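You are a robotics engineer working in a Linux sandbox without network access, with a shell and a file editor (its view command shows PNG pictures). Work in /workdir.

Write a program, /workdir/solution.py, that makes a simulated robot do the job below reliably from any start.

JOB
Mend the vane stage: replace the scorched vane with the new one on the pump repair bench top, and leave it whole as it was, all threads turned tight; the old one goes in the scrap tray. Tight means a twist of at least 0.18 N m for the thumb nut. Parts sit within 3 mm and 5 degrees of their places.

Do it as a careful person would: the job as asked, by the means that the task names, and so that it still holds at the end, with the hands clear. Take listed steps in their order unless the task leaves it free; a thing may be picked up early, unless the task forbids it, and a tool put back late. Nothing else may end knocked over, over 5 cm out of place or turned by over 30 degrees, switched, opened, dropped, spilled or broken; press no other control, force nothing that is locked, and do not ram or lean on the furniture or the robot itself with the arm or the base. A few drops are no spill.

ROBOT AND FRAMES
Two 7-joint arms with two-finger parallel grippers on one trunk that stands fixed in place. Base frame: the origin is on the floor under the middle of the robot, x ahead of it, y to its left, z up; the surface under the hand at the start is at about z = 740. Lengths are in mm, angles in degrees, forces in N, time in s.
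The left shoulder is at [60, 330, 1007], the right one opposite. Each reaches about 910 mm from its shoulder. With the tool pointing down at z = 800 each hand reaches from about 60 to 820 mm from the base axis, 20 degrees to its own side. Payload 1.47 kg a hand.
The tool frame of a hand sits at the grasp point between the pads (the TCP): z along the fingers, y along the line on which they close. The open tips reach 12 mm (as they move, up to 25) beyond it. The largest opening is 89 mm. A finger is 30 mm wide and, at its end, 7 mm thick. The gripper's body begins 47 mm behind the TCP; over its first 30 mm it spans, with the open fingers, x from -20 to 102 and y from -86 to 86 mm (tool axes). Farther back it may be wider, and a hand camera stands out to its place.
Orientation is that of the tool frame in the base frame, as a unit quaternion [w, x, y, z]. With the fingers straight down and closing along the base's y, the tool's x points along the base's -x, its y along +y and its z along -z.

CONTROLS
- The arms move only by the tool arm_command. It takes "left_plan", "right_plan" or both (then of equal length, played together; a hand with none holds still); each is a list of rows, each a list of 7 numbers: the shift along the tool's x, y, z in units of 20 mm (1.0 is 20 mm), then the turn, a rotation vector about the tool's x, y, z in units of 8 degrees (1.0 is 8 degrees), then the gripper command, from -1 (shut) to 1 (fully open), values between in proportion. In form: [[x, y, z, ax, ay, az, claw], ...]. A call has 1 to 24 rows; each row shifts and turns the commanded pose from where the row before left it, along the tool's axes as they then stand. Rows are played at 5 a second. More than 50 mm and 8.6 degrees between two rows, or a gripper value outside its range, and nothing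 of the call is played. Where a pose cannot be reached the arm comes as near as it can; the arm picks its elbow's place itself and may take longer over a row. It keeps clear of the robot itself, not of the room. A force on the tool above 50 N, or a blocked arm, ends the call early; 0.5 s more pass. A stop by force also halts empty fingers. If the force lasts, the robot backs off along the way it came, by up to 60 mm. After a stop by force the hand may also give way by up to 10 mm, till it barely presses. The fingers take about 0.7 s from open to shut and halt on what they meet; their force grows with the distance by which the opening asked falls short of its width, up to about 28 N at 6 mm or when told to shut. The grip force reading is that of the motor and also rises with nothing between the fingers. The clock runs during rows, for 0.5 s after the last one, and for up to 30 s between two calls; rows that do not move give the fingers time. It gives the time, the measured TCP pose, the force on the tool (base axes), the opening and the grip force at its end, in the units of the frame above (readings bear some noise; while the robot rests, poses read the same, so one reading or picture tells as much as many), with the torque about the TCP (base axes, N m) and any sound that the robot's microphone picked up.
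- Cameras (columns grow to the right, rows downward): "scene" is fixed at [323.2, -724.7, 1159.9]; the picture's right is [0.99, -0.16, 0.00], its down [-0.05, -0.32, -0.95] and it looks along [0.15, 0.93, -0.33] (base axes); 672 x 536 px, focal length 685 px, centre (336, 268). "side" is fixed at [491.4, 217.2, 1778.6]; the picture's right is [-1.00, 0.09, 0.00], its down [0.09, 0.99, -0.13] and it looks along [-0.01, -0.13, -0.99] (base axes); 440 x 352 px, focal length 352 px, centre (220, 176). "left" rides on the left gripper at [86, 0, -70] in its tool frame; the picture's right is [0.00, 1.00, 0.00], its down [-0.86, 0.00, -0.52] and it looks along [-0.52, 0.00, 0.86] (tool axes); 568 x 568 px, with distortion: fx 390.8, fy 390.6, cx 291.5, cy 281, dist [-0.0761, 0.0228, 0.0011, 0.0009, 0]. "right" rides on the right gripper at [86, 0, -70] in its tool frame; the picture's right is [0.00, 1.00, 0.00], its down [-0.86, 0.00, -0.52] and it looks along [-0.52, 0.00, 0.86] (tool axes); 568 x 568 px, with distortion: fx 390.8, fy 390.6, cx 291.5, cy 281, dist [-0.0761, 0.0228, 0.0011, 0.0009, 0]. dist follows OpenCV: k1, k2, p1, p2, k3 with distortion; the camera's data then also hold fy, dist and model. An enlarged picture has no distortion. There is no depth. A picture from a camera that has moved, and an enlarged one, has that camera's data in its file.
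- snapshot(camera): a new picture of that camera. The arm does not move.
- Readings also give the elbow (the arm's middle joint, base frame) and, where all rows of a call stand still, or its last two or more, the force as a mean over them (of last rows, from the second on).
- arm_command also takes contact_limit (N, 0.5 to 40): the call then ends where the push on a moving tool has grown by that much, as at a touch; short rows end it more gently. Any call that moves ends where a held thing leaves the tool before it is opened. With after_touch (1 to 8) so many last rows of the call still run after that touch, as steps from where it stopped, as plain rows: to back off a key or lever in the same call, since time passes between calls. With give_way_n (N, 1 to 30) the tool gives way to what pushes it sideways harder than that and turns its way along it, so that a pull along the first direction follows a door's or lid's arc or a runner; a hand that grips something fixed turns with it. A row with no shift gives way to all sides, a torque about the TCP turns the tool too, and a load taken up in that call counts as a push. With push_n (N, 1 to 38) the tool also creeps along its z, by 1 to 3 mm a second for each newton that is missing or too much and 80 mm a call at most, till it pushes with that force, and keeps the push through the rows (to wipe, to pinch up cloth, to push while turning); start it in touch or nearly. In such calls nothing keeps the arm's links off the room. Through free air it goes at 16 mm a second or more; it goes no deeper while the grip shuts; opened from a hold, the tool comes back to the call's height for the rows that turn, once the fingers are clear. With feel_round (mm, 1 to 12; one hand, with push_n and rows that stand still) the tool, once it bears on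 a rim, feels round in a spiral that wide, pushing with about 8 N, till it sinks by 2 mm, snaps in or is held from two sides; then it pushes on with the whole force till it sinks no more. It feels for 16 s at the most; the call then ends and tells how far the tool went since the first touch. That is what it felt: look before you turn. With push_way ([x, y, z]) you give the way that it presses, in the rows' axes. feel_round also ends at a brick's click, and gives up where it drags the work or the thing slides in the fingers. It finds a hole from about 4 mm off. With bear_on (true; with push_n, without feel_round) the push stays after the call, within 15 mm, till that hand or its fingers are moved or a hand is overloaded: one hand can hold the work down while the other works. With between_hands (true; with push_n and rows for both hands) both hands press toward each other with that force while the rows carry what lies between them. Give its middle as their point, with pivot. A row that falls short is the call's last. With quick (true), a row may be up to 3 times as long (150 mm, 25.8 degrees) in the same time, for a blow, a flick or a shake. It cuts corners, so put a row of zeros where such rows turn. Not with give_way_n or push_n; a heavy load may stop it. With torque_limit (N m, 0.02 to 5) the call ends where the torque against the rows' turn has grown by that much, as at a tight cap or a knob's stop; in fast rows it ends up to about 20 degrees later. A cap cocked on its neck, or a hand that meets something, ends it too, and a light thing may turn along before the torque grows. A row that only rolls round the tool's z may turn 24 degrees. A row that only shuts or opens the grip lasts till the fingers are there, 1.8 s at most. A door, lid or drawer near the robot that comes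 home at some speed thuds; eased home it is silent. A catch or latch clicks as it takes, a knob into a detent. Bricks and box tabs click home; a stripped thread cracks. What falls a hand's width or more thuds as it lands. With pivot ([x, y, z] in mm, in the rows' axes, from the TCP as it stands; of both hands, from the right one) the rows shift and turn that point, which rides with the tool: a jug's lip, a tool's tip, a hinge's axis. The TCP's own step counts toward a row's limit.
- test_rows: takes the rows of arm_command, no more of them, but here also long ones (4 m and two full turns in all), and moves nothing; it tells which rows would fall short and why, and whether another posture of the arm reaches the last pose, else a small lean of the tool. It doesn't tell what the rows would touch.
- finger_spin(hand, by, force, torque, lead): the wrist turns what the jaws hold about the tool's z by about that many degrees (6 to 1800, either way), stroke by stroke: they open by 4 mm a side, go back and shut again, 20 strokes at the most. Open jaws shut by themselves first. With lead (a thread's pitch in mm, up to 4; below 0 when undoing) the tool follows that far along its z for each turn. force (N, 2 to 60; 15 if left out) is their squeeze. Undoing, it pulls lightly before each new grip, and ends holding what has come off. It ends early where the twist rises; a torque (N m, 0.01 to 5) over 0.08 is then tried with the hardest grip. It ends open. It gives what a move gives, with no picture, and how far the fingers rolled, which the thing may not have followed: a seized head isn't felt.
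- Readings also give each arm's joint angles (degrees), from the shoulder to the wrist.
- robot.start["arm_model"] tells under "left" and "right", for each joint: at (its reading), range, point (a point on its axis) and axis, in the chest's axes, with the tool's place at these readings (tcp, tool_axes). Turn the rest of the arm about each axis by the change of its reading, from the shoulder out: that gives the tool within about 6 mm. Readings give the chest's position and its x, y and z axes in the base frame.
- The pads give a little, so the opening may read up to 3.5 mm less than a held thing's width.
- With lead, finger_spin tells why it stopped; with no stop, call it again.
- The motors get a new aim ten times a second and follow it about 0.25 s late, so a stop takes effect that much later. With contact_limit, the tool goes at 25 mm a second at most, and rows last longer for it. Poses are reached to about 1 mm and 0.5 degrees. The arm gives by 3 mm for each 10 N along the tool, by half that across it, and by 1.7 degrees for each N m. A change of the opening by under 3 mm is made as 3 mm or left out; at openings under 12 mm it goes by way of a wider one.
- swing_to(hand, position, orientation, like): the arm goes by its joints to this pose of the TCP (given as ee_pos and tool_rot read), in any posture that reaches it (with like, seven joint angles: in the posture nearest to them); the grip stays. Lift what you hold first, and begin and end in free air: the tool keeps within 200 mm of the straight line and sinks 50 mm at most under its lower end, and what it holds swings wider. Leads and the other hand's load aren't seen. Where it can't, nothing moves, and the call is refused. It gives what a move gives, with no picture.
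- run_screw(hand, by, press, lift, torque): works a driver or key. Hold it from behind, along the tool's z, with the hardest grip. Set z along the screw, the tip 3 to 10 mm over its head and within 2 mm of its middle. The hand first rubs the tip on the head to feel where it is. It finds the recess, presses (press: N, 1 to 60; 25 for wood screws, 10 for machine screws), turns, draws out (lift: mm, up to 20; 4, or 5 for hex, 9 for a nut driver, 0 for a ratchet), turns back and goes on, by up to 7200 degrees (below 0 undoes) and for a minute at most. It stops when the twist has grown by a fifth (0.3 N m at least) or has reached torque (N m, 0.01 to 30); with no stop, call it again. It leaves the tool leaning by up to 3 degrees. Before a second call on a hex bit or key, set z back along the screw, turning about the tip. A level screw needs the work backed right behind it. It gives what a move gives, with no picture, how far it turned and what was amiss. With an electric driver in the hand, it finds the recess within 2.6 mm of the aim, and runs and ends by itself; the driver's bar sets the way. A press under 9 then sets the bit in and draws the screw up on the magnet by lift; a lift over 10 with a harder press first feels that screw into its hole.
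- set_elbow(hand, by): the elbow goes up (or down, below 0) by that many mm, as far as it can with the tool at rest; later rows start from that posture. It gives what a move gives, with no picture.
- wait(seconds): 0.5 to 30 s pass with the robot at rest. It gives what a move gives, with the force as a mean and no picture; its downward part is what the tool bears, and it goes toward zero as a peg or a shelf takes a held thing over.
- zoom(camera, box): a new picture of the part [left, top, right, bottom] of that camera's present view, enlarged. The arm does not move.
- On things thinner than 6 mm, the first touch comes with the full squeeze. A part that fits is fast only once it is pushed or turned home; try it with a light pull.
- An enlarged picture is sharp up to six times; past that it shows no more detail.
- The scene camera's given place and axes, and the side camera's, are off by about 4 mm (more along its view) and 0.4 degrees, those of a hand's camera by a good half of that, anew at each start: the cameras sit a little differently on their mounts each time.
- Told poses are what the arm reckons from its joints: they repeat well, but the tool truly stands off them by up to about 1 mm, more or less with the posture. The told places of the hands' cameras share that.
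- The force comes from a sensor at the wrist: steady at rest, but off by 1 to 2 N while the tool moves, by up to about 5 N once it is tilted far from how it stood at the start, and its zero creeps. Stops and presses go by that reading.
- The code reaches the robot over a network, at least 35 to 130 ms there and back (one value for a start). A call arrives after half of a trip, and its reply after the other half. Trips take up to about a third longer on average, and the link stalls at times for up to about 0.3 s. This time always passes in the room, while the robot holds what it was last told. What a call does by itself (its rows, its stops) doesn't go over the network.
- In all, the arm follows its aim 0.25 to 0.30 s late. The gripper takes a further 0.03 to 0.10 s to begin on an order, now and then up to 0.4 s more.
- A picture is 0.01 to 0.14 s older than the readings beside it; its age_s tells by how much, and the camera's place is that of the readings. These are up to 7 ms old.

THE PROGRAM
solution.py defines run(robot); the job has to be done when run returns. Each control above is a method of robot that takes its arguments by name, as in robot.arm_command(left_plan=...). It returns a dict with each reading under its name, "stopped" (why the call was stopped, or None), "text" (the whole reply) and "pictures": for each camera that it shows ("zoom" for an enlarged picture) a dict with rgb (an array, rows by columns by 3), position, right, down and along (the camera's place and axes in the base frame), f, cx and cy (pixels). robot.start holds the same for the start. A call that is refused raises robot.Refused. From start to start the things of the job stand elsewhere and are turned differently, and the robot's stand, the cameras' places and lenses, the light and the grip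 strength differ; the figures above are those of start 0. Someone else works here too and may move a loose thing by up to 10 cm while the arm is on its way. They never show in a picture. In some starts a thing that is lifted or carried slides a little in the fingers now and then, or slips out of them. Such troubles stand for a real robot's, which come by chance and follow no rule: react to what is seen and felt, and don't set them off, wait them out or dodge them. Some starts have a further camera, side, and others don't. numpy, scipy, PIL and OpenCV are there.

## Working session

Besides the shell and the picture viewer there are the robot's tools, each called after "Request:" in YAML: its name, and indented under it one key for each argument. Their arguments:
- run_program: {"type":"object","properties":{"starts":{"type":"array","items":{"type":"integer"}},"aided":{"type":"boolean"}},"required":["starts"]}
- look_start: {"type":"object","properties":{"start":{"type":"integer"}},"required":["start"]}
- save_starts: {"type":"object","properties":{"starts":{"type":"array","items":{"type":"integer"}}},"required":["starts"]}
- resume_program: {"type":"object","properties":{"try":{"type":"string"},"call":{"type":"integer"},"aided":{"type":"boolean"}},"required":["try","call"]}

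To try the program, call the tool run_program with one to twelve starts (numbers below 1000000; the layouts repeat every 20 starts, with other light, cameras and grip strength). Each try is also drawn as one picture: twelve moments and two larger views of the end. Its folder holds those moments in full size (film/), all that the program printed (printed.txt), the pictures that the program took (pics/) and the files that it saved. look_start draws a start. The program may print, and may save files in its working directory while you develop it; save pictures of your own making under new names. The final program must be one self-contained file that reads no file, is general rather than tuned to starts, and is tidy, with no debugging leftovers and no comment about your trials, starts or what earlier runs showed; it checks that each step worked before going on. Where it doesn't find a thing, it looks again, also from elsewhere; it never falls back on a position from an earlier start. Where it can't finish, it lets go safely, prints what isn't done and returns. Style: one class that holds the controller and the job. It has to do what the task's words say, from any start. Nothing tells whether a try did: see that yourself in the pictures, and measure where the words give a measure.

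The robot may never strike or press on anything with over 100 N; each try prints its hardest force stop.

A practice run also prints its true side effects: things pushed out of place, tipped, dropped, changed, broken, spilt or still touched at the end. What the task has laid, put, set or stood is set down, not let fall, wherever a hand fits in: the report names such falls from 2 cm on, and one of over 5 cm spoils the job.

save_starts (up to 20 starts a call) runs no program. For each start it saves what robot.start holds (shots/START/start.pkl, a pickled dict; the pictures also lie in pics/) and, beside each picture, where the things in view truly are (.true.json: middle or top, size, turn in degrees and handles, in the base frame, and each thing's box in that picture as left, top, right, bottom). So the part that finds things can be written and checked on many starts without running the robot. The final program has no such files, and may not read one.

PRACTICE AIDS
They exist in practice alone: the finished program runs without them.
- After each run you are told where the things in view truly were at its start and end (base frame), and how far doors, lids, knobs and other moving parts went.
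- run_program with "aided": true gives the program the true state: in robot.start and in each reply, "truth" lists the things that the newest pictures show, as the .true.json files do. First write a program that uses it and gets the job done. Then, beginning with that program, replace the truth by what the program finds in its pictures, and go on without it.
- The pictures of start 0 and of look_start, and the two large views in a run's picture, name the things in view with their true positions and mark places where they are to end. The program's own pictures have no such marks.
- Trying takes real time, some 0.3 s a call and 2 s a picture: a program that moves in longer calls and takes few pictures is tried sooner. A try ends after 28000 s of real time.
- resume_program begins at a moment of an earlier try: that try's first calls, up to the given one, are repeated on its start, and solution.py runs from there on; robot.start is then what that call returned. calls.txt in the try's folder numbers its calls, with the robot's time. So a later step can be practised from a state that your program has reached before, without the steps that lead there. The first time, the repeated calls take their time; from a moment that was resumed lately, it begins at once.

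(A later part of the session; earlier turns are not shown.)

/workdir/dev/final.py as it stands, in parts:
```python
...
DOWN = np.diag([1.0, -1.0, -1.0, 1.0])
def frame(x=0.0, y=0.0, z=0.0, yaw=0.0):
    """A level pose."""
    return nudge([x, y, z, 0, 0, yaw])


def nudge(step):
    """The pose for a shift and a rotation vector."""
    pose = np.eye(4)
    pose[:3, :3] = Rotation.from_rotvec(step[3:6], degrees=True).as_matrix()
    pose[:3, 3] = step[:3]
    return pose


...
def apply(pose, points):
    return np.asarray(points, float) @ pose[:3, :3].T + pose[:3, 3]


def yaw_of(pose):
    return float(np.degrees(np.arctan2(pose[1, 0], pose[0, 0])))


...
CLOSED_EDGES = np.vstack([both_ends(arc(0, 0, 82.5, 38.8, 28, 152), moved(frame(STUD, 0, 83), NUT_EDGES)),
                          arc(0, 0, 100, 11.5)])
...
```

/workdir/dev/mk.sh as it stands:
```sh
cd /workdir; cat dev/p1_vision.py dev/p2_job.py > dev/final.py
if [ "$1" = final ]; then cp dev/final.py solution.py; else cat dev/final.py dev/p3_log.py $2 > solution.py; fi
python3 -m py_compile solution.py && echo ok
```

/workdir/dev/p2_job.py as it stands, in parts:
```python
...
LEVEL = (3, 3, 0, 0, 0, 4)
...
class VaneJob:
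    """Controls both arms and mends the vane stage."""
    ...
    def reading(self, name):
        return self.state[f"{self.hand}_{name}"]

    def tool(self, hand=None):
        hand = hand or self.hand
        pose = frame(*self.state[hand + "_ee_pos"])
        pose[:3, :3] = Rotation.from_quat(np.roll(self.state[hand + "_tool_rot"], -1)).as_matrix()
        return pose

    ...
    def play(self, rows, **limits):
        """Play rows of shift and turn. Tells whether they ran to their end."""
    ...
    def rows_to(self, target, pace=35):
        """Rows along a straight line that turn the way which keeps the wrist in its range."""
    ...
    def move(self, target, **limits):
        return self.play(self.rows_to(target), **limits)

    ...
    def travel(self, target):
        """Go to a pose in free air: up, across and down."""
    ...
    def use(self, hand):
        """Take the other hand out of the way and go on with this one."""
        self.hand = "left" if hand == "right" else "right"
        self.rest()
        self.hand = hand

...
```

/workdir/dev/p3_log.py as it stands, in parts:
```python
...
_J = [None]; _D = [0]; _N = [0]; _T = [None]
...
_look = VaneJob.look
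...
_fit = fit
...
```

Request:
run_program:
  starts: [1,2]
  aided: true

```text
start 1: the program ran to its end; ended at 393 s after 263 calls; force stops 0; side effects: vp vane is still touched; picture: runs/014_start1/film.png
truly, at the start (base frame, mm): vane middle [606.0, -200.0, 758.0], turned -90.0 degrees; stator ring middle [546.0, 50.0, 801.0], turned -90.0 degrees; end cover middle [546.0, 50.0, 828.0], turned -90.0 degrees; thumb nut middle [546.0, 100.0, 830.0], turned -90.0 degrees; thumb nut middle [546.0, 0.0, 830.0], turned -90.0 degrees; scrap top [476.0, 346.0, 744.0], turned -68.0 degrees; scrap tray middle [476.0, 346.0, 752.0], turned -68.0 degrees
truly, at the end (base frame, mm): vane middle [549.0, 28.0, 840.0], turned -90.0 degrees; vane middle [546.0, 71.0, 800.0], turned -90.0 degrees; stator ring middle [395.0, 180.0, 755.0], turned -90.0 degrees; end cover middle [435.0, -79.0, 752.0], turned -90.0 degrees; thumb nut middle [533.0, -101.0, 747.0], turned -4.0 degrees; thumb nut middle [414.0, 38.0, 747.0], turned 34.0 degrees; scorched vane middle [479.0, 355.0, 758.0], turned -108.0 degrees; scrap top [476.0, 346.0, 744.0], turned -68.0 degrees; vane stage leaflet middle [792.0, 15.0, 873.0], turned -72.0 degrees; scrap tray middle [476.0, 346.0, 752.0], turned -68.0 degrees
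 392.5 ! put_in_vane Unfinished the new vane does not go into the slot
Not done: the new vane does not go into the slot
end t 392.5 real 166

start 2: the program ran to its end; ended at 585 s after 411 calls; force stops 2, the hardest at 50 N; side effects: none; picture: runs/014_start2/film.png
truly, at the start (base frame, mm): vane middle [506.0, -200.0, 758.0], turned -90.0 degrees; stator ring middle [446.0, 50.0, 801.0], turned -90.0 degrees; end cover middle [446.0, 50.0, 828.0], turned -90.0 degrees; thumb nut middle [446.0, 100.0, 830.0], turned -90.0 degrees; thumb nut middle [446.0, 0.0, 830.0], turned -90.0 degrees; scrap top [391.0, 334.0, 744.0], turned -64.0 degrees; vane stage leaflet middle [666.0, 126.0, 873.0], turned -92.0 degrees; scrap tray middle [391.0, 334.0, 752.0], turned -64.0 degrees
truly, at the end (base frame, mm): vane middle [446.0, 30.0, 800.0], turned -90.0 degrees; stator ring middle [446.0, 50.0, 801.0], turned -90.0 degrees; end cover middle [446.0, 50.0, 828.0], turned -90.0 degrees; thumb nut middle [437.0, -100.0, 747.0], turned -8.0 degrees; thumb nut middle [296.0, -19.0, 747.0], turned 23.0 degrees; scorched vane middle [393.0, 343.0, 758.0], turned -109.0 degrees; scrap top [391.0, 334.0, 744.0], turned -64.0 degrees; scrap tray middle [391.0, 334.0, 752.0], turned -64.0 degrees; vane stage leaflet middle [666.0, 126.0, 873.0], turned -92.0 degrees
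 458.6  ! insert Lost 
 585.2   ! locate Unfinished the thumb nut was not found
 585.2  ! fetch Unfinished the thumb nut was not found
 585.2 ! put_on Unfinished the thumb nut was not found
Not done: the thumb nut was not found
end t 585.2 real 247
```

```bash
cd /workdir; cut -c1-190 runs/014_start1/log.txt | grep -v "^ *[0-9.]* *settle" | head -150
```

```text
   0.0  fit (v-1) <547.3 51.6 738.6 y90.6> d [-0.91 -1.81 -1.42  0.    0.    0.62] q0.52
   0.0  fit (v-1) <542.1 52.1 741.3 y89.8> d [-0.38  0.39  1.26  0.    0.   -0.24] q0.53
   0.0 stage_in (v-1,v-1) <520.0 0.0 740.0 y0.0> 260 = <542.1 52.1 741.3 y89.8>
   3.3 > survey left <542.1 52.1 741.3 y89.8>
   6.0  fit (v1) <547.4 52.7 735.3 y89.8> d [ 0.56 -5.28 -5.93  0.    0.    0.05] q0.66
  10.4  lower <547.4 52.7 849.9 y-119.6> = 14.38 at <547.3 52.7 864.3 y-119.7 t0.3,0.0> F [-0.4, 0.2, 0.4] w 0.0
  16.3  fit (v1,v2,v3,v4,v5) <546.8 50.4 739.7 y90.6> d [-2.23  0.61  0.    0.    0.    0.77] q0.62 mount [-1.98 -0.52 -3.98 -0.08  0.42 -0.35]
  16.3 tray_in v-1 <596.8 300.4 739.7 y0.0> = <474.6 344.4 739.7 y-68.5>
  21.6 > survey right <546.8 50.4 739.7 y90.6>
  24.9  fit (v6) <548.0 50.1 737.1 y90.3> d [-0.35 -1.19 -2.61  0.    0.   -0.25] q0.66
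  29.5  lower <548.0 50.1 851.7 y127.9> = 12.71 at <546.9 51.4 864.4 y128.2 t0.2,0.3> F [0.0, -0.2, 0.7] w 0.0
  35.4  fit (v6,v7,v8,v9,v10) <545.2 49.2 739.8 y90.3> d [-0.93  2.75  0.    0.    0.    0.02] q0.62 mount [-3.56 -1.08 -0.74 -0.36  0.28  0.11]
  35.4 > find_new_vane right
  40.4   fit (v11) <607.5 -201.7 743.7 y90.6> d [-0.84 -0.31 -0.08  0.    0.    0.64] q0.98
  40.4   fit (v11) <620.7 -196.2 743.8 y89.4> d [ 0.62 -0.5   0.04  0.    0.   -0.55] q0.57
  40.4   fit (v11) <620.8 -208.7 743.8 y90.8> d [-0.81 -0.58  0.03  0.    0.    0.77] q0.57
  40.4   fit (v11) <613.5 -228.3 743.8 y89.7> d [-0.42 -0.29  0.03  0.    0.   -0.31] q0.50
  40.4   fit (v11) <606.8 -189.8 743.8 y96.7> d [-0.   -0.53  0.    0.    0.    0.72] q0.52
  40.4  part_in v11 new vane <605.2 -200.8 743.8 y0.0> 150 = <607.5 -201.7 743.7 y90.6>
  40.4 > undo right thumb nut
  53.4   lower <545.5 -0.8 850.3 y-84.9> = 0.20 at <545.8 -1.4 850.5 y-84.8> F [-0.1, -0.1, 0.0] w 35.5
  58.6  take thumb nut <545.5 -0.8 822.8 y-84.9> = True at <545.9 -0.9 850.7 y-84.8> F [2.4, 1.0, 0.3] w 25.2
 121.5  > put_aside right thumb nut
 122.3   lift 2 = True at <545.3 -1.0 872.1 y153.4> F [0.0, 0.2, -0.4] w 25.7
 122.3   > park right
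 127.1     TRUE thumb nut [ -1.1  -1.3 -23.5] 34.0 0 [773.0, 787.0]
 127.1     fit (v12) <413.4 38.5 774.9 y60.7 t0.2,0.8> d [-0.94  0.6  -0.69 -0.24  0.66  0.  ] q0.84
 127.1    check_grasp = (<413.4 38.5 774.9 y60.7 t0.2,0.8>,0.84)
 130.7    lower <415.0 39.4 763.7 y60.4> = 6.60 at <414.1 38.6 770.3 y60.3> F [0.5, 0.5, 0.4] w 25.7
 130.7    > release right <414.3 38.3 739.8 y60.2>
 132.9 > undo right thumb nut
 145.7   lower <544.9 99.2 850.3 y-77.5> = 0.30 at <544.9 99.5 850.6 y-77.2 t-0.2,0.3> F [0.3, 0.2, 0.8] w 35.5
 148.6  take thumb nut <544.9 99.2 822.8 y-77.5> = True at <545.9 99.4 850.2 y-77.8 t0.3,-0.4> F [2.6, 1.2, 0.2] w 25.7
 211.1  > put_aside right thumb nut
 212.0   lift 2 = True at <545.0 99.1 872.8 y160.2 t0.2,-0.3> F [-0.1, -0.1, -0.5] w 24.7
 212.0   > park right
 217.7     TRUE thumb nut [ -0.7  -0.9 -23.9] -4.0 1 [772.0, 786.0]
 217.7     fit (v13) <533.9 -100.3 774.1 y30.6 t0.3,-0.0> d [ 0.07  0.62 -1.38 -0.13  0.15  0.  ] q0.90
 217.7    check_grasp = (<533.9 -100.3 774.1 y30.6 t0.3,-0.0>,0.90)
 221.1    lower <534.7 -100.0 763.2 y30.0 t0.3,0.4> = 7.40 at <533.8 -100.6 770.6 y30.3 t0.1,0.6> F [0.1, -0.1, 1.0] w 24.7
 221.1    > release right <534.2 -101.3 739.8 y30.6>
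 223.2 > put_aside right end cover
 223.2  > fetch right end cover
 223.2   > locate right end cover
 227.3     fit (v14) <545.8 48.7 815.6 y90.4> d [ 0.51  0.47 -0.17  0.    0.    0.36] q0.73
 227.3    part_in v14 end cover <545.2 49.2 815.8 y90.3> 15 = <545.8 48.7 815.6 y90.4>
 235.4    lower <545.8 48.7 850.6 y90.4> = -0.73 at <545.3 48.4 849.9 y90.2> F [0.1, 0.3, 0.2] w 43.9
 240.7   take end cover <545.8 48.7 815.6 y90.4> = True at <545.2 48.6 850.4 y90.2> F [0.4, -0.1, 0.3] w 25.9
 242.2  lift 23.17 = True at <545.1 48.9 873.8 y90.3> F [0.0, -0.1, -1.4] w 25.9
 242.2  > park right
 244.8    TRUE end cover [ -0.6   1.4 -23.2] -90.0 0 [776.0, 800.0]
 244.8    fit (v15) <433.6 -80.2 775.4 y90.4 t-0.5,0.7> d [ 0.18  1.76 -1.01 -0.13  0.74 -0.11] q0.80
 244.8   check_grasp = (<433.6 -80.2 775.4 y90.4 t-0.5,0.7>,0.80)
 248.6   lower <434.7 -80.9 770.6 y90.1> = 3.73 at <435.1 -80.6 774.3 y90.2> F [0.0, 0.4, 0.6] w 25.9
 248.6   > release right <435.8 -80.5 739.8 y90.4>
 250.7 > put_aside right stator ring
 250.7  > fetch right stator ring
 250.7   > locate right stator ring
 254.5     fit (v16) <545.4 49.2 785.5 y90.4> d [ 0.03 -0.19 -0.28  0.    0.    0.39] q0.81
 254.5    part_in v16 stator ring <545.2 49.2 785.8 y90.3> 15 = <545.4 49.2 785.5 y90.4>
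 262.5    lower <545.4 49.2 811.5 y90.4> = 0.08 at <545.9 49.0 811.6 y90.3> F [0.1, 0.0, 0.2] w 88.3
 268.3   take stator ring <545.4 49.2 785.5 y90.4> = True at <545.6 49.5 811.1 y90.6 t-0.0,0.3> F [-0.1, -0.1, 0.0] w 78.0
 271.1  lift 53.28 = True at <545.2 48.9 864.2 y90.6 t-0.0,0.3> F [0.1, 0.3, -2.1] w 78.0
 271.1  > park right
 273.9    TRUE stator ring [ -0.4   0.1 -10.7] -90.0 0 [775.0, 806.0]
 273.9    fit (v17) <393.4 179.5 774.6 y90.5 t-0.7,-0.1> d [-0.25  0.97 -0.55 -0.4   0.18 -0.03] q0.94
 273.9   check_grasp = (<393.4 179.5 774.6 y90.5 t-0.7,-0.1>,0.94)
 277.5   lower <395.4 179.5 761.4 y90.6 t-0.0,0.3> = 3.62 at <394.7 179.5 765.0 y90.8 t0.2,0.6> F [0.1, 0.2, -1.9] w 78.0
 277.5   > release right <394.6 179.3 739.8 y90.6>
 284.0 > take_out_vane left
 288.9   fit (v18) <546.2 50.6 739.7 y90.6> d [0.15 0.62 0.   0.   0.   0.07] q0.93
 288.9   fit (v18) <546.2 50.8 739.7 y-89.3> d [-0.38 -0.55  0.    0.    0.    0.14] q0.62
 288.9  find_slot = <546.2 50.6 739.7 y90.6>
 297.6   lower <546.5 17.7 822.7 y-89.4> = -0.50 at <545.7 17.3 822.2 y-89.4 t-0.2,-0.4> F [0.2, -0.1, -0.4] w 15.6
 303.1  take scorched vane <546.4 30.3 785.7 y90.6> = True at <546.2 17.7 822.5 y-89.4 t0.4,-0.1> F [-0.7, 0.2, 0.0] w 6.0
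 305.3  lift 40 = True at <546.0 16.8 863.6 y-89.4 t0.5,-0.2> F [0.3, -0.2, -0.7] w 6.0
 305.3  > scrap left scorched vane
 309.6   TRUE scorched vane [  3.6  11.3 -21.8] -108.0 0 [904.0, 933.0]
 309.6   tray_in v19 <474.6 344.4 739.7 y-68.5> = <475.5 347.5 739.7 y-67.4>
 314.4   lower <474.6 344.4 776.7 y-108.0> = 3.60 at <474.8 343.6 780.3 y-108.0 t0.4,-0.1> F [-0.2, -0.1, 1.0] w 6.0
 314.4   > release left <479.0 355.5 743.5 y72.0>
 319.1 > put_in_vane right
 324.0   fit (v20) <545.6 48.7 739.8 y90.2> d [-0.49 -0.36  0.    0.    0.   -0.13] q0.88
 324.0   fit (v20) <545.6 49.3 739.8 y-89.7> d [-0.17  0.39  0.    0.    0.   -0.01] q0.54
 324.0  find_slot = <545.6 48.7 739.8 y90.2>
 324.0  > fetch right new vane
 324.0   > locate right new vane
 327.0     fit (v21) <604.2 -200.5 743.7 y93.6> d [ 0.18  0.35 -0.06  0.    0.    3.61] q0.90
 327.0     fit (v21) <591.2 -194.5 743.9 y90.0> d [ 0.21  1.37  0.13  0.    0.   -0.  ] q0.55
 327.0     fit (v21) <617.5 -190.7 743.7 y90.2> d [-0.   -0.01 -0.    0.    0.    0.17] q0.60
 327.0     fit (v21) <611.2 -217.1 743.7 y90.2> d [-0.4   0.37  0.    0.    0.    0.17] q0.67
 327.0     fit (v21) <617.6 -199.8 743.7 y90.2> d [-0.1  -0.04  0.    0.    0.    0.17] q0.62
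 327.0     fit (v21) <604.0 -189.8 743.8 y89.2> d [ 0.93 -0.43  0.08  0.    0.   -0.81] q0.79
 327.0    part_in v21 new vane <607.5 -201.7 743.7 y90.6> 15 = <604.2 -200.5 743.7 y93.6>
 335.2    lower <605.0 -213.1 780.7 y93.6> = 0.34 at <605.2 -213.2 781.0 y93.6 t-0.3,0.6> F [0.1, 0.3, 0.0] w 15.6
 338.4   take new vane <604.2 -200.5 743.7 y93.6> = True at <606.1 -212.9 781.7 y93.5 t0.3,0.0> F [2.8, 0.4, 0.6] w 6.0
 339.6  lift 15 = True at <604.8 -212.9 795.4 y93.6> F [0.0, -0.2, -0.1] w 6.0
 339.6  > insert right <545.7 28.4 785.8 y90.2> 29 [8]
 342.6    TRUE vane [  0.   12.8 -22.3] -90.0 1 [826.0, 856.0]
 342.6    fit (v22) <544.7 28.3 825.7 y90.4 t0.2,0.3> d [-0.32  0.    0.5  -0.    0.19 -0.01] q0.48
 342.6   check_grasp = (<544.7 28.3 825.7 y90.4 t0.2,0.3>,0.48)
 348.3   lower <546.8 15.9 820.8 y90.1 t0.3,-0.0> = 33.76 at <546.0 16.3 854.6 y89.8 t0.4,-0.2> F [-0.8, 1.1, -0.5] w 6.0
 352.5    #   F [4.0, 5.3, -6.7] w 6.0 [545.7, 16.1, 852.5] J [25.8, 31.1, 11.8, 94.5, -7.5, 54.9, -49.9]
 354.6   lower <546.2 15.9 820.8 y90.1 t0.3,-0.0> = 31.46 at <545.7 16.2 852.3 y89.8 t0.3,-0.0> F [0.0, 3.2, 0.4] w 6.0
 357.1    #   F [-4.4, 4.3, -9.2] w 6.0 [545.7, 16.2, 852.7] J [25.8, 31.4, 11.8, 93.9, -7.7, 55.5, -49.9]
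 357.9    #   F [-5.3, 5.2, -11.9] w 6.0 [545.9, 15.8, 853.4] J [25.6, 31.2, 11.9, 94.2, -7.5, 55.3, -49.8]
 361.0   lower <547.4 15.9 820.8 y90.1 t0.3,-0.0> = 39.06 at <554.8 13.3 859.9 y90.0 t1.2,-0.1> F [-0.2, 0.2, 1.0] w 6.0
 362.6    #   F [4.7, -2.1, 10.2] w 6.0 [549.2, 15.3, 859.8] J [25.6, 30.9, 11.9, 93.6, -7.8, 55.8, -50.1]
 363.5    #   F [6.9, -2.0, 14.0] w 6.0 [549.3, 15.2, 859.8] J [25.5, 30.9, 12.0, 93.6, -7.7, 55.8, -50.1]
 364.3    #   F [9.5, -2.3, 18.5] w 6.0 [549.2, 15.2, 859.8] J [25.5, 30.8, 12.0, 93.8, -7.6, 55.6, -50.0]
 365.2    #   F [11.6, -2.1, 22.3] w 6.0 [549.2, 15.3, 859.7] J [25.7, 30.9, 11.8, 93.6, -8.0, 55.7, -49.6]
 367.1   lower <546.8 15.2 820.8 y90.1 t0.3,-0.0> = 38.76 at <547.8 15.5 859.6 y89.9 t0.6,-0.4> F [-0.4, -0.6, 0.0] w 6.0
 368.8    #   F [3.6, -1.8, 9.2] w 6.0 [548.9, 15.6, 859.8] J [25.6, 30.8, 12.0, 93.7, -8.1, 55.7, -49.7]
 369.6    #   F [6.6, -1.5, 13.4] w 6.0 [548.8, 15.5, 859.8] J [25.5, 30.6, 12.1, 94.1, -8.0, 55.3, -50.0]
 370.5    #   F [11.0, -1.8, 16.8] w 6.0 [548.5, 15.6, 859.9] J [25.7, 30.6, 11.9, 94.0, -8.2, 55.5, -49.4]
 371.3    #   F [11.8, -3.7, 22.5] w 6.0 [548.7, 15.4, 859.9] J [25.3, 30.7, 12.2, 93.9, -7.5, 55.5, -49.7]
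 373.3   lower <545.6 15.9 820.8 y90.1 t0.3,-0.0> = 38.36 at <547.3 16.1 859.2 y89.6 t0.4,0.4> F [-0.6, 0.3, 0.2] w 6.0
 374.9    #   F [-3.1, -3.3, 11.2] w 6.0 [549.0, 15.6, 860.1] J [25.4, 31.0, 12.2, 93.5, -8.1, 55.8, -49.6]
 375.8    #   F [-4.1, -5.0, 17.3] w 6.0 [549.1, 15.6, 860.0] J [25.5, 31.2, 12.1, 93.1, -8.2, 56.3, -49.4]
 376.6    #   F [-5.5, -6.9, 23.4] w 6.0 [549.2, 15.5, 860.0] J [25.2, 31.3, 12.4, 92.9, -7.8, 56.4, -50.0]
 377.5    #   F [-6.5, -8.8, 29.0] w 6.0 [549.2, 15.6, 859.9] J [25.3, 31.3, 12.3, 93.0, -8.0, 56.4, -49.8]
 379.4   lower <548.0 15.9 820.8 y90.1 t0.3,-0.0> = 39.16 at <549.8 15.6 860.0 y90.1 t0.4,-0.1> F [-0.4, -0.1, -0.2] w 6.0
 381.1    #   F [2.1, 0.1, 9.2] w 6.0 [548.1, 15.5, 859.7] J [25.2, 31.1, 12.5, 93.3, -8.0, 56.3, -49.7]
 381.9    #   F [3.2, -0.5, 13.7] w 6.0 [548.0, 15.5, 859.7] J [25.3, 30.9, 12.4, 93.7, -8.2, 55.8, -49.5]
 382.7    #   F [4.0, -1.9, 18.7] w 6.0 [548.0, 15.5, 859.6] J [25.2, 30.9, 12.5, 93.6, -8.2, 56.0, -49.8]
 383.6    #   F [3.5, -2.5, 24.2] w 6.0 [547.9, 15.4, 859.7] J [25.1, 30.9, 12.5, 93.8, -8.1, 55.7, -49.8]
 385.5   lower <546.2 15.2 820.8 y90.1 t0.3,-0.0> = 38.66 at <546.9 15.8 859.5 y90.2 t0.6,0.0> F [-2.6, -0.6, 1.3] w 6.0
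 387.2    #   F [-2.4, -2.0, 11.3] w 6.0 [548.6, 15.4, 860.0] J [25.0, 31.0, 12.6, 93.5, -8.2, 55.9, -49.7]
 388.1    #   F [-2.8, -2.8, 16.5] w 6.0 [548.5, 15.4, 860.0] J [25.0, 30.8, 12.6, 93.8, -8.3, 55.6, -49.5]
 388.9    #   F [-2.5, -3.6, 21.3] w 6.0 [548.7, 15.6, 859.8] J [25.1, 31.3, 12.6, 93.0, -8.3, 56.5, -49.5]
 389.8    #   F [-3.8, -4.7, 27.5] w 6.0 [548.6, 15.3, 860.0] J [24.8, 31.0, 12.8, 93.7, -7.9, 55.7, -49.7]
 391.6   lower <547.4 15.2 820.8 y90.1 t0.3,-0.0> = 39.06 at <549.8 15.3 859.9 y89.8 t0.6,0.2> F [0.0, 0.3, 0.4] w 6.0
 392.5  insert = False
 392.5 ! put_in_vane Unfinished the new vane does not go into the slot
Not done: the new vane does not go into the slot
```

```bash
cd /workdir; grep "settle" runs/014_start1/log.txt | cut -c1-150 | head -18; echo; awk '$1>320' runs/014_start2/log.txt | cut -c1-170 | grep -v " fit " | head -90
```

```text
  51.9   settle <545.5 -0.8 872.3 y-84.9> = None at <545.9 -0.7 872.8 y-84.8> F [-0.1, 0.3, 0.0] w 35.5
  57.6   settle <545.5 -0.8 850.3 y-84.9> = None at <545.6 -1.0 850.7 y-84.8> F [0.1, 0.0, 0.2] w 35.5
 144.2   settle <544.9 99.2 872.3 y-77.5> = None at <544.5 99.4 872.3 y-77.2 t-0.2,0.3> F [0.2, 0.3, 0.5] w 35.5
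 147.3   settle <544.9 99.2 850.3 y-77.5> = None at <545.0 99.1 850.3 y-77.7 t0.2,-0.3> F [0.1, 0.0, 0.2] w 35.5
 233.9    settle <545.8 48.7 872.6 y90.4> = None at <545.9 48.0 872.1 y90.2> F [0.2, 0.2, 0.4] w 43.9
 239.6    settle <545.8 48.7 850.6 y90.4> = None at <545.1 48.7 850.4 y90.3> F [-0.1, 0.2, 0.3] w 43.9
 261.0    settle <545.4 49.2 833.5 y90.4> = None at <546.1 49.2 834.0 y90.3> F [0.3, 0.1, 0.2] w 88.3
 266.7    settle <545.4 49.2 811.5 y90.4> = None at <545.6 49.6 810.8 y90.3> F [-0.1, 0.2, 0.3] w 88.3
 296.1   settle <546.5 17.7 844.7 y-89.4> = None at <546.1 17.1 844.2 y-89.4 t-0.2,-0.4> F [0.3, 0.0, -0.3] w 15.6
 301.8   settle <546.5 17.7 822.7 y-89.4> = None at <546.4 17.8 822.3 y-89.4 t0.5,-0.2> F [0.3, 0.0, -0.2] w 16.1
 333.7    settle <605.0 -213.1 802.7 y93.6> = None at <605.2 -213.7 802.3 y93.6 t-0.3,0.6> F [0.1, 0.3, 0.3] w 15.6
 336.9    settle <605.0 -213.1 780.7 y93.6> = None at <604.8 -213.0 780.8 y93.6> F [0.0, 0.0, 0.1] w 15.6
 347.2   settle <546.8 15.9 855.8 y90.1 t0.3,-0.0> 0.25 = None at <546.1 16.3 855.0 y89.9 t0.3,-0.2> F [-5.4, 1.4, -2.2] w 6.0
 353.3   settle <546.2 15.9 855.8 y90.1 t0.3,-0.0> 0.25 = None at <545.7 16.1 852.5 y90.1> F [4.0, 5.3, -6.7] w 6.0
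 359.6   settle <547.4 15.9 855.3 y90.1 t0.3,-0.0> 0.25 = None at <546.1 16.2 855.8 y90.0> F [-7.7, 0.7, -3.9] w 6.0
 366.0   settle <546.8 15.2 855.8 y90.1 t0.3,-0.0> 0.25 = None at <549.2 15.3 859.7 y89.9 t0.8,-0.2> F [11.6, -2.1, 22.3] w 6.0
 372.2   settle <545.6 15.9 855.8 y90.1 t0.3,-0.0> 0.25 = None at <548.7 15.4 859.9 y89.7 t0.5,0.3> F [11.8, -3.7, 22.5] w 6.0
 378.3   settle <548.0 15.9 855.8 y90.1 t0.3,-0.0> 0.25 = None at <549.2 15.6 859.9 y90.1 t0.4,-0.1> F [-6.5, -8.8, 29.0] w 6.0

 320.5    settle <506.2 -212.4 802.9 y90.8> = None at <506.1 -212.3 802.1 y91.0 t-0.3,0.3> F [0.0, 0.2, 0.0] w 15.9
 322.0    lower <506.2 -212.4 780.9 y90.8> = -0.12 at <507.0 -212.7 780.8 y90.9 t-0.3,0.3> F [0.0, -0.2, -0.1] w 15.9
 326.2    settle <506.2 -212.4 780.9 y90.8> = None at <506.2 -212.8 781.5 y90.4 t0.2,0.4> F [0.1, 0.0, -0.3] w 15.9
 327.2   take new vane <506.1 -199.8 743.9 y90.8> = True at <506.2 -212.8 781.5 y90.4 t0.2,0.4> F [0.0, 0.0, -0.4] w 5.9
 328.4  lift 15 = True at <507.3 -212.9 796.6 y90.4 t0.2,0.4> F [0.0, 0.0, -0.3] w 5.9
 328.4  > insert right <446.4 29.6 786.0 y90.0> 29 [8]
 331.5    TRUE vane [ -0.6  12.8 -22.7] -91.0 1 [828.0, 857.0]
 331.5   check_grasp = (<447.9 28.9 831.0 y89.6 t-0.2,4.2>,0.42)
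 336.0   settle <446.4 16.6 855.6 y89.6 t0.2,0.4> 0.25 = None at <446.7 16.7 855.4 y89.8 t-0.1,0.7> F [0.0, 0.1, -0.2] w 5.9
 340.3   lower <446.4 16.6 820.6 y89.6 t0.2,0.4> = 2.82 at <446.9 16.9 823.4 y89.8 t0.3,0.5> F [-0.1, 0.0, 4.8] w 5.9
 340.3  insert = True
 340.3  > release right <446.4 29.6 786.0 y90.0>
 344.8  seen_at new vane <446.4 29.6 786.0 y90.0> (2,1,0.30,0,0,4) = [ 0.51 -0.33 -0.07  0.    0.   -0.76]
 344.8 > put_on right stator ring <446.3 50.4 786.0 y89.8>
 344.8  > fetch right stator ring
 344.8   > locate right stator ring
 348.7    part_in v24 stator ring <316.9 201.0 740.0 y89.7> 15 = <316.8 200.9 740.1 y89.7>
 355.4    settle <316.8 200.9 788.1 y89.7> = None at <317.1 201.2 788.5 y89.6 t-0.3,-0.2> F [0.3, 0.5, -0.5] w 88.8
 356.9    lower <316.8 200.9 766.1 y89.7> = -0.16 at <317.1 201.1 765.9 y89.6 t-0.2,-0.3> F [0.0, 0.1, -0.1] w 88.8
 357.9    settle <316.8 200.9 766.1 y89.7> = None at <316.9 201.1 766.1 y89.6 t-0.2,-0.3> F [0.0, -0.1, -0.3] w 88.8
 359.6   take stator ring <316.8 200.9 740.1 y89.7> = True at <317.0 201.1 766.1 y89.6 t-0.2,-0.3> F [-0.3, 0.0, 0.2] w 78.0
 359.6  > insert right <446.3 50.4 786.0 y89.8> 49.00 [7]
 362.9    TRUE stator ring [ -0.8  -1.  -11.5] -90.0 0 [847.0, 878.0]
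 362.9   check_grasp = (<446.4 50.7 847.6 y89.8 t0.3,0.1>,0.92)
 367.3   settle <446.6 50.6 864.0 y89.6 t-0.2,-0.3> 0.25 = None at <446.4 51.1 864.2 y90.0 t0.2,-0.3> F [0.2, -0.1, -2.2] w 78.0
 371.6   lower <446.6 50.6 809.0 y89.6 t-0.2,-0.3> = 3.36 at <447.1 51.3 812.4 y89.7> F [0.1, 0.2, -2.3] w 78.0
 371.6  insert = True
 371.6  > release right <446.3 50.4 786.0 y89.8>
 374.6  seen_at stator ring <446.3 50.4 786.0 y89.8> = [ 0.9  -0.52  0.2   0.1  -0.22  0.06]
 374.6 > put_on right end cover <446.3 50.4 816.0 y89.8>
 374.6  > fetch right end cover
 374.6   > locate right end cover
 377.2    part_in v27 end cover <336.2 -80.0 740.0 y89.8> 15 = <336.0 -79.9 739.6 y90.1>
 383.7    settle <336.0 -79.9 796.6 y90.1> = None at <336.5 -80.7 796.5 y90.2> F [-0.1, 0.0, -0.2] w 43.5
 385.2    lower <336.0 -79.9 774.6 y90.1> = 0.21 at <336.8 -80.4 774.8 y90.3> F [0.0, 0.2, 0.1] w 43.5
 386.9    settle <336.0 -79.9 774.6 y90.1> = None at <336.0 -79.9 774.7 y90.2> F [0.1, 0.1, -0.1] w 43.5
 388.1   take end cover <336.0 -79.9 739.6 y90.1> = True at <336.0 -80.0 774.8 y90.2> F [0.0, 0.1, 0.1] w 25.9
 388.1  > insert right <446.3 50.4 816.0 y89.8> 19.00 [7]
 390.9    TRUE end cover [ -1.4  -0.1 -22. ] -90.0 0 [848.0, 872.0]
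 390.9   check_grasp = (<445.9 51.1 847.7 y89.8>,0.92)
 395.4   settle <446.4 50.3 873.2 y89.8> 0.25 = None at <446.5 49.8 873.8 y89.4> F [-0.3, 0.1, -1.5] w 25.9
 398.5   lower <446.4 50.3 848.2 y89.8> = 2.19 at <446.5 50.2 850.4 y89.8> F [0.1, -0.1, 0.2] w 25.9
 398.5  insert = True
 398.5  > release right <446.3 50.4 816.0 y89.8>
 402.4  seen_at end cover <446.3 50.4 816.0 y89.8> = [-0.44  0.01 -0.16  0.1   0.2  -0.2 ]
 402.4 > put_on right thumb nut <446.1 0.4 829.0 y159.6>
 402.4  > fetch right thumb nut
 402.4   > locate right thumb nut
 404.6    part_in v30 thumb nut <315.9 61.1 740.0 y59.8> 15 = None
 408.3    part_in v31 thumb nut <315.9 61.1 740.0 y59.8> 220 = None
 408.3    part_in v31 thumb nut <315.9 61.1 740.0 y59.8> 220 = None
 413.8    part_in v32 thumb nut <315.9 61.1 740.0 y59.8> 220 = <316.2 62.4 740.3 y0.0>
 417.8    part_in v33 thumb nut <316.2 62.4 740.3 y0.0> 15 = <316.4 62.9 740.8 y0.0>
 421.8    settle <316.4 62.9 790.3 y60.0> = None at <316.3 63.1 790.0 y60.3> F [0.0, 0.0, -0.3] w 35.9
 423.3    lower <316.4 62.9 768.3 y60.0> = -0.75 at <315.9 62.0 767.6 y60.1> F [-0.2, -0.1, -0.1] w 35.9
 427.4    settle <316.4 62.9 768.3 y60.0> = None at <315.8 62.6 767.7 y60.1 t-0.0,0.3> F [-0.2, 0.0, -0.1] w 35.9
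 428.6   take thumb nut <316.4 62.9 740.8 y60.0> = True at <315.9 62.8 767.9 y60.1 t-0.1,0.4> F [0.2, 0.1, 0.1] w 25.1
 428.6  > insert right <446.1 0.4 829.0 y159.6> 6.00 [7]
 432.8    TRUE thumb nut [ -0.1  -0.3 -21.1] 129.0 0 [845.0, 859.0]
 432.8   check_grasp = (<445.1 1.1 847.0 y159.9 t-0.4,0.3>,0.81)
 437.1   settle <446.3 -0.0 865.1 y159.7 t-0.3,-0.1> 0.25 = None at <446.9 -0.1 864.7 y159.9 t-0.4,-0.2> F [0.0, 0.0, -0.8] w 25.1
 439.6   lower <446.3 -0.0 853.1 y159.7 t-0.3,-0.1> = 3.75 at <446.5 -0.0 856.8 y159.5 t-0.3,-0.2> F [-0.1, 0.1, -0.1] w 24.8
 439.6  insert = True
 439.6  > release right <446.1 0.4 829.0 y159.6>
 443.7  seen_at thumb nut <446.1 0.4 829.0 y159.6> = [ 0.97 -0.33  2.97  0.12  1.1  -0.  ]
 443.7  > fetch right thumb nut
 443.7   > locate right thumb nut
 447.5    part_in v36 thumb nut <446.1 0.4 829.0 y159.6> 15 = <446.6 0.4 829.5 y0.0>
 450.9    settle <446.6 0.4 879.0 y45.0> = None at <446.8 0.4 879.3 y45.1> F [-0.1, -0.1, -0.3] w 35.9
 452.4    lower <446.6 0.4 857.0 y45.0> = 0.25 at <447.1 0.2 857.2 y45.1> F [0.1, 0.0, -0.1] w 35.9
 456.5    settle <446.6 0.4 857.0 y45.0> = None at <446.5 1.0 856.5 y45.0 t-0.3,0.0> F [0.0, 0.1, -0.1] w 35.9
 457.5   take thumb nut <446.6 0.4 829.5 y45.0> = True at <447.1 0.2 856.8 y45.0> F [1.8, -1.6, 0.4] w 25.7
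 457.5  > insert right <446.1 0.4 829.0 y159.6> 6.00 [7]
 457.5   # stopped in row 3 (right hand): the force on the to  F [-0.4, 0.4, 0.8] w 0.0 [443.6, -1.0, 869.9] J [57.0, 14.4, -17.2, 116.2, 5.1, 50.8, -8.1]
 458.6  ! insert Lost 
 458.6  # stopped in row 1 (right hand): the held thing left  F [-0.1, 0.0, -0.2] w 0.0 [443.5, -2.8, 875.6] J [57.0, 13.8, -17.2, 115.9, 4.6, 52.1, -7.9]
 459.5  > fetch right thumb nut
 459.5   > locate right thumb nut
 462.0    part_in v37 thumb nut <446.6 0.4 829.5 y0.0> 15 = <446.8 0.5 830.0 y0.0>
 468.3    settle <446.8 0.5 879.5 y45.0> = None at <446.6 0.4 878.8 y44.7 t-0.0,-0.3> F [0.1, 0.1, -0.1] w 35.9
 470.0    lower <446.8 0.5 857.5 y45.0> = -0.63 at <446.7 0.1 856.9 y44.6 t-0.0,-0.3> F [0.2, 0.1, -0.1] w 35.9
 474.1    settle <446.8 0.5 857.5 y45.0> = None at <447.0 1.0 857.1 y45.2 t-0.1,0.3> F [0.0, 0.0, -0.1] w 35.9
 475.1   take thumb nut <446.8 0.5 830.0 y45.0> = True at <447.5 0.4 857.1 y45.0> F [1.3, -1.5, 0.2] w 24.8
 475.1  > insert right <446.1 0.4 829.0 y159.6> 6.00 [7]
 475.1   # stopped in row 3 (right hand): the force on the to  F [1.6, -0.1, -1.2] w 24.8 [445.6, -1.2, 862.1] J [55.3, 14.9, -15.6, 117.1, 5.2, 48.9, -8.4]
 476.1    TRUE thumb nut [  0.4   1.2 -26.1] 118.0 0 [829.0, 843.0]
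 476.1   check_grasp = (<444.3 -1.7 834.8 y45.2 t-2.5,-2.2>,0.21)
 483.1   settle <446.0 1.1 865.1 y159.6> 0.25 = None at <445.7 0.7 865.6 y159.6 t-0.4,-0.2> F [-6.2, -4.4, 0.1] w 25.1
 485.3   lower <446.0 1.1 853.1 y159.6> = 10.73 at <445.6 0.8 863.8 y159.6 t-0.3,-0.2> F [-0.5, -0.4, -0.2] w 24.8
 490.2   settle <444.8 1.5 865.1 y159.6> 0.25 = None at <445.1 1.2 865.3 y159.5> F [1.9, -4.9, -0.6] w 24.8
```

```bash
cd /workdir; cat > dev/e2.py <<'EOF'

def run(robot):
    j=VaneJob(robot); _J[0]=j
    j.use('right')
    T=frame(546,17,900,90)@DOWN
    j.travel(T)
    def rep(tag):
        t=j.tool(); a=j.aim['right']
        print(tag,'e',t[:3,3]-a[:3,3],'r',Rotation.from_matrix(t[:3,:3]@a[:3,:3].T).as_rotvec(degrees=True),'p',t[:3,3]-T[:3,3],j.reading('joint angles'))
    rep('arr'); j.state=robot.wait(seconds=1.0); rep('wait')
    for ax in (0,1):
        for d in [0.3]*6+[-0.3]*9:
            s=np.zeros(3); s[ax]=d
            j.move(frame(*s)@j.aim['right']); rep('ax%d %.1f'%(ax,d))
    for k in range(6):
        j.move(frame(z=-3)@j.aim['right']); rep('down')
    for k in range(2):
        j.move(frame(z=3)@j.aim['right']); rep('up')
    for k in range(3):
        T2=frame(3*k,2*k,-5*k)@T; j.move(T2); rep('mv')
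        rows=[]
        for i,a in enumerate([2,1.6,1.3,1.0,.8,.6,.4,.25,0]):
            sg=(-1)**i
            rows+=j.rows_to(T2@nudge(np.array([1,.8,.6,.3,-.35,.3])*a*sg))
        j.play(rows); rep('dither')
EOF
sh dev/mk.sh dev dev/e2.py
```

```text
ok
```

Request:
run_program:
  starts: [1]

```text
start 1: the program ran to its end; ended at 49 s after 47 calls; force stops 0; side effects: none; picture: runs/015_start1/film.png
truly, at the start (base frame, mm): vane middle [606.0, -200.0, 758.0], turned -90.0 degrees; stator ring middle [546.0, 50.0, 801.0], turned -90.0 degrees; end cover middle [546.0, 50.0, 828.0], turned -90.0 degrees; thumb nut middle [546.0, 100.0, 830.0], turned -90.0 degrees; thumb nut middle [546.0, 0.0, 830.0], turned -90.0 degrees; scrap top [476.0, 346.0, 744.0], turned -68.0 degrees; scrap tray middle [476.0, 346.0, 752.0], turned -68.0 degrees
truly, at the end (base frame, mm): vane middle [606.0, -200.0, 758.0], turned -90.0 degrees; stator ring middle [546.0, 50.0, 801.0], turned -90.0 degrees; end cover middle [546.0, 50.0, 828.0], turned -90.0 degrees; thumb nut middle [546.0, 100.0, 830.0], turned -90.0 degrees; thumb nut middle [546.0, 0.0, 830.0], turned -90.0 degrees; scrap top [476.0, 346.0, 744.0], turned -68.0 degrees; vane stage leaflet middle [792.0, 15.0, 873.0], turned -72.0 degrees; scrap tray middle [476.0, 346.0, 752.0], turned -68.0 degrees
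5, 5.3, 61.9, -57.8]
ax1 -0.3 e [-0.2  0.1  0.5] r [0.08 0.08 0.16] p [-1.1  1.6  0.5] [43.4, 28.1, -9.6, 90.5, 5.3, 61.9, -57.8]
ax1 -0.3 e [-0.2  0.4  0.5] r [0.08 0.08 0.16] p [-1.1  1.6  0.5] [43.4, 28.1, -9.6, 90.5, 5.3, 61.9, -57.8]
ax1 -0.3 e [ 0.2 -0.6  0.5] r [0.08 0.08 0.16] p [-0.7  0.3  0.5] [43.3, 28.1, -9.6, 90.6, 5.3, 61.8, -57.9]
ax1 -0.3 e [ 0.1 -0.1  0.5] r [0.08 0.08 0.16] p [-0.8  0.5  0.5] [43.3, 28.0, -9.6, 90.6, 5.3, 61.9, -57.9]
ax1 -0.3 e [0.1 0.2 0.5] r [0.08 0.08 0.16] p [-0.8  0.5  0.5] [43.3, 28.1, -9.6, 90.6, 5.3, 61.9, -57.9]
ax1 -0.3 e [0.1 0.5 0.5] r [0.08 0.08 0.16] p [-0.8  0.5  0.5] [43.3, 28.1, -9.6, 90.6, 5.3, 61.9, -57.9]
ax1 -0.3 e [-0.2 -0.4  0.6] r [0.08 0.08 0.16] p [-1.1 -0.7  0.6] [43.3, 27.9, -9.6, 90.9, 5.3, 61.8, -58.0]
ax1 -0.3 e [-0.2  0.   0.6] r [0.08 0.08 0.16] p [-1.1 -0.6  0.6] [43.3, 27.9, -9.6, 90.8, 5.3, 61.8, -58.0]
ax1 -0.3 e [-0.2  0.3  0.6] r [0.08 0.08 0.16] p [-1.1 -0.6  0.6] [43.3, 27.9, -9.6, 90.8, 5.3, 61.8, -58.0]
down e [-0.1  0.5  0.2] r [0.08 0.08 0.16] p [-1.  -0.4 -2.8] [43.2, 28.1, -9.6, 91.0, 5.3, 61.4, -58.0]
down e [-0.1  0.4 -0.1] r [0.08 0.08 0.16] p [-1.  -0.5 -6.1] [43.2, 28.3, -9.5, 91.3, 5.3, 60.9, -58.0]
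down e [-0.2 -0.5  0. ] r [0.08 0.08 0.16] p [-1.1 -1.4 -9. ] [43.1, 28.4, -9.5, 91.7, 5.3, 60.4, -58.1]
down e [-0.  -0.2  0.9] r [0.08 0.08 0.16] p [ -0.9  -1.1 -11.1] [43.1, 28.5, -9.4, 91.8, 5.3, 60.2, -58.1]
down e [ 0.1 -0.5  0.6] r [0.08 0.08 0.16] p [ -0.8  -1.4 -14.4] [43.1, 28.8, -9.4, 92.0, 5.4, 59.7, -58.1]
down e [-0.  -0.2  0.7] r [0.08 0.08 0.16] p [ -0.9  -1.1 -17.3] [43.0, 29.0, -9.3, 92.2, 5.4, 59.3, -58.1]
up e [ 0.1 -0.3  0.9] r [0.08 0.08 0.16] p [ -0.8  -1.2 -14.1] [43.0, 28.7, -9.3, 92.0, 5.3, 59.7, -58.1]
up e [-0.  -0.3  0.9] r [0.08 0.08 0.16] p [ -0.9  -1.2 -11.1] [43.0, 28.5, -9.3, 91.9, 5.3, 60.1, -58.1]
mv e [-0.6 -0.5  0.4] r [0.08 0.08 0.16] p [-0.6 -0.5  0.4] [42.9, 27.9, -9.3, 90.8, 5.1, 61.8, -57.9]
dither e [-0.3  0.2  0.5] r [-0.08  0.08  0.16] p [-0.3  0.2  0.5] [44.9, 28.3, -11.6, 90.4, 6.1, 62.1, -58.4]
mv e [-0.1 -0.2  0.2] r [-0.08  0.08  0.16] p [ 2.9  1.8 -4.8] [44.7, 29.3, -11.5, 89.7, 6.3, 61.8, -58.5]
dither e [ 0.1 -0.1  0.5] r [-0.16  0.    0.  ] p [ 3.1  1.9 -4.5] [44.7, 29.3, -11.4, 89.7, 6.2, 61.7, -58.3]
mv e [ 0.2 -0.1  0.1] r [-0.16  0.    0.  ] p [ 6.2  3.9 -9.9] [44.4, 30.3, -11.3, 89.0, 6.4, 61.4, -58.3]
dither e [-0.2  0.2  0. ] r [-0.08 -0.08  0.  ] p [  5.8   4.2 -10. ] [44.4, 30.2, -11.2, 89.2, 6.3, 61.2, -58.3]
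```

```bash
cd /workdir; head -26 runs/015_start1/printed.txt | cut -c1-130
```

```text
arr e [0.9 0.4 0.6] r [0.   0.16 0.16] p [0.9 0.4 0.6] [43.3, 28.4, -9.7, 90.1, 5.3, 62.1, -57.9]
wait e [0.4 0.1 0.5] r [0.08 0.08 0.16] p [0.4 0.1 0.5] [43.2, 28.2, -9.7, 90.4, 5.3, 61.9, -58.1]
ax0 0.3 e [0.1 0.1 0.4] r [0.08 0.08 0.16] p [0.4 0.1 0.4] [43.2, 28.2, -9.7, 90.4, 5.3, 61.9, -58.1]
ax0 0.3 e [-0.2  0.1  0.4] r [0.08 0.08 0.16] p [0.4 0.1 0.4] [43.2, 28.2, -9.7, 90.4, 5.3, 61.9, -58.1]
ax0 0.3 e [ 0.4 -0.4  0.4] r [0.08 0.08 0.16] p [ 1.3 -0.4  0.4] [43.2, 28.3, -9.7, 90.2, 5.3, 62.0, -58.1]
ax0 0.3 e [ 0.1 -0.3  0.4] r [0.08 0.08 0.16] p [ 1.3 -0.3  0.4] [43.2, 28.3, -9.7, 90.2, 5.3, 62.0, -58.1]
ax0 0.3 e [-0.3 -0.3  0.5] r [0.08 0.08 0.16] p [ 1.2 -0.3  0.5] [43.2, 28.3, -9.7, 90.2, 5.3, 62.0, -58.1]
ax0 0.3 e [-0.6 -0.3  0.5] r [0.08 0.08 0.16] p [ 1.2 -0.3  0.5] [43.2, 28.3, -9.7, 90.2, 5.3, 62.0, -58.1]
ax0 -0.3 e [-0.3 -0.3  0.4] r [0.08 0.08 0.16] p [ 1.2 -0.3  0.4] [43.2, 28.3, -9.7, 90.2, 5.3, 62.0, -58.1]
ax0 -0.3 e [ 0.1 -0.3  0.4] r [0.08 0.08 0.16] p [ 1.3 -0.3  0.4] [43.2, 28.3, -9.7, 90.2, 5.3, 62.0, -58.1]
ax0 -0.3 e [ 0.4 -0.3  0.4] r [0.08 0.08 0.16] p [ 1.3 -0.3  0.4] [43.2, 28.3, -9.7, 90.2, 5.3, 62.0, -58.1]
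ax0 -0.3 e [-0.3  0.   0.7] r [0.08 0.08 0.16] p [0.3 0.  0.7] [43.2, 28.2, -9.7, 90.4, 5.3, 61.9, -58.0]
ax0 -0.3 e [ 0.1 -0.1  0.7] r [0.08 0.08 0.16] p [ 0.4 -0.1  0.7] [43.2, 28.2, -9.7, 90.4, 5.3, 61.9, -58.0]
ax0 -0.3 e [ 0.4 -0.1  0.6] r [0.08 0.08 0.16] p [ 0.4 -0.1  0.6] [43.2, 28.2, -9.7, 90.4, 5.3, 61.9, -58.0]
ax0 -0.3 e [ 0.7 -0.1  0.6] r [0.08 0.08 0.16] p [ 0.4 -0.1  0.6] [43.2, 28.2, -9.7, 90.4, 5.3, 61.9, -58.0]
ax0 -0.3 e [-0.3  0.4  0.4] r [0.08 0.08 0.16] p [-0.9  0.4  0.4] [43.3, 28.0, -9.6, 90.6, 5.3, 61.8, -57.9]
ax0 -0.3 e [0.1 0.4 0.3] r [0.08 0.08 0.16] p [-0.8  0.4  0.3] [43.3, 28.1, -9.6, 90.6, 5.3, 61.8, -57.9]
ax1 0.3 e [0.1 0.  0.3] r [0.08 0.08 0.16] p [-0.8  0.3  0.3] [43.3, 28.1, -9.6, 90.6, 5.3, 61.8, -57.9]
ax1 0.3 e [ 0.1 -0.3  0.3] r [0.08 0.08 0.16] p [-0.8  0.3  0.3] [43.3, 28.1, -9.6, 90.6, 5.3, 61.8, -57.9]
ax1 0.3 e [ 0.1 -0.5  0.3] r [0.08 0.08 0.16] p [-0.8  0.4  0.3] [43.3, 28.1, -9.6, 90.6, 5.3, 61.8, -57.9]
ax1 0.3 e [0.5 0.2 0.4] r [0.08 0.08 0.16] p [-0.4  1.4  0.4] [43.3, 28.2, -9.6, 90.3, 5.3, 61.9, -57.9]
ax1 0.3 e [ 0.5 -0.2  0.5] r [0.08 0.08 0.16] p [-0.4  1.3  0.5] [43.3, 28.2, -9.6, 90.3, 5.3, 61.9, -57.9]
ax1 0.3 e [-0.3 -0.1  0.5] r [0.08 0.08 0.16] p [-1.2  1.7  0.5] [43.4, 28.1, -9.6, 90.5, 5.3, 61.9, -57.8]
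ax1 -0.3 e [-0.2  0.1  0.5] r [0.08 0.08 0.16] p [-1.1  1.6  0.5] [43.4, 28.1, -9.6, 90.5, 5.3, 61.9, -57.8]
ax1 -0.3 e [-0.2  0.4  0.5] r [0.08 0.08 0.16] p [-1.1  1.6  0.5] [43.4, 28.1, -9.6, 90.5, 5.3, 61.9, -57.8]
ax1 -0.3 e [ 0.2 -0.6  0.5] r [0.08 0.08 0.16] p [-0.7  0.3  0.5] [43.3, 28.1, -9.6, 90.6, 5.3, 61.8, -57.9]
```

```bash
cd /workdir; cat > dev/e2.py <<'EOF'

def run(robot):
    j=VaneJob(robot); _J[0]=j; j.start_tool=dict(j.aim)
    j.use('right')
    T=frame(546,50,880,90)@DOWN
    j.travel(T); S=frame(546,50,740,90)
    def rep(tag):
        nonlocal S
        t=j.tool(); a=j.aim['right']
        v=_look(j,apply(S,(0,0,90)),66); P,_,q=_fit([v],CLOSED_EDGES,S,LEVEL)
        if tag=='arr': S=P
        print(tag,'aim',a[:2,3]-T[:2,3],'p',t[:3,3]-T[:3,3],'cam',v.pose[:3,3]-T[:3,3]-[0,86,70],'stage',P[:2,3]-S[:2,3],'%.2f %.2f'%(yaw_of(P),q),np.degrees(v.pose[:3,0]))
    rep('arr'); j.state=robot.wait(seconds=1.0); rep('wait')
    for ax in (0,1):
        for d in [0.3]*12:
            s=np.zeros(3); s[ax]=d
            j.move(frame(*s)@j.aim['right']); rep('ax%d'%(ax))
    r=robot.snapshot(camera='right'); print([k for k in r], r['pictures']['right']['age_s'])
    for rows in ([[1,1,0,0,0,2.9,1]],[[0,0,-1,0,0,2.9,1]],[[0,0,0,0.01,0,2.9,1]],[[0,0,0,0,0,-3.0,1]]):
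        try: robot.arm_command(right_plan=rows); print('ok',rows)
        except robot.Refused as e: print('refused',rows,str(e)[:80])
EOF
sh dev/mk.sh dev dev/e2.py
```

```text
ok
```

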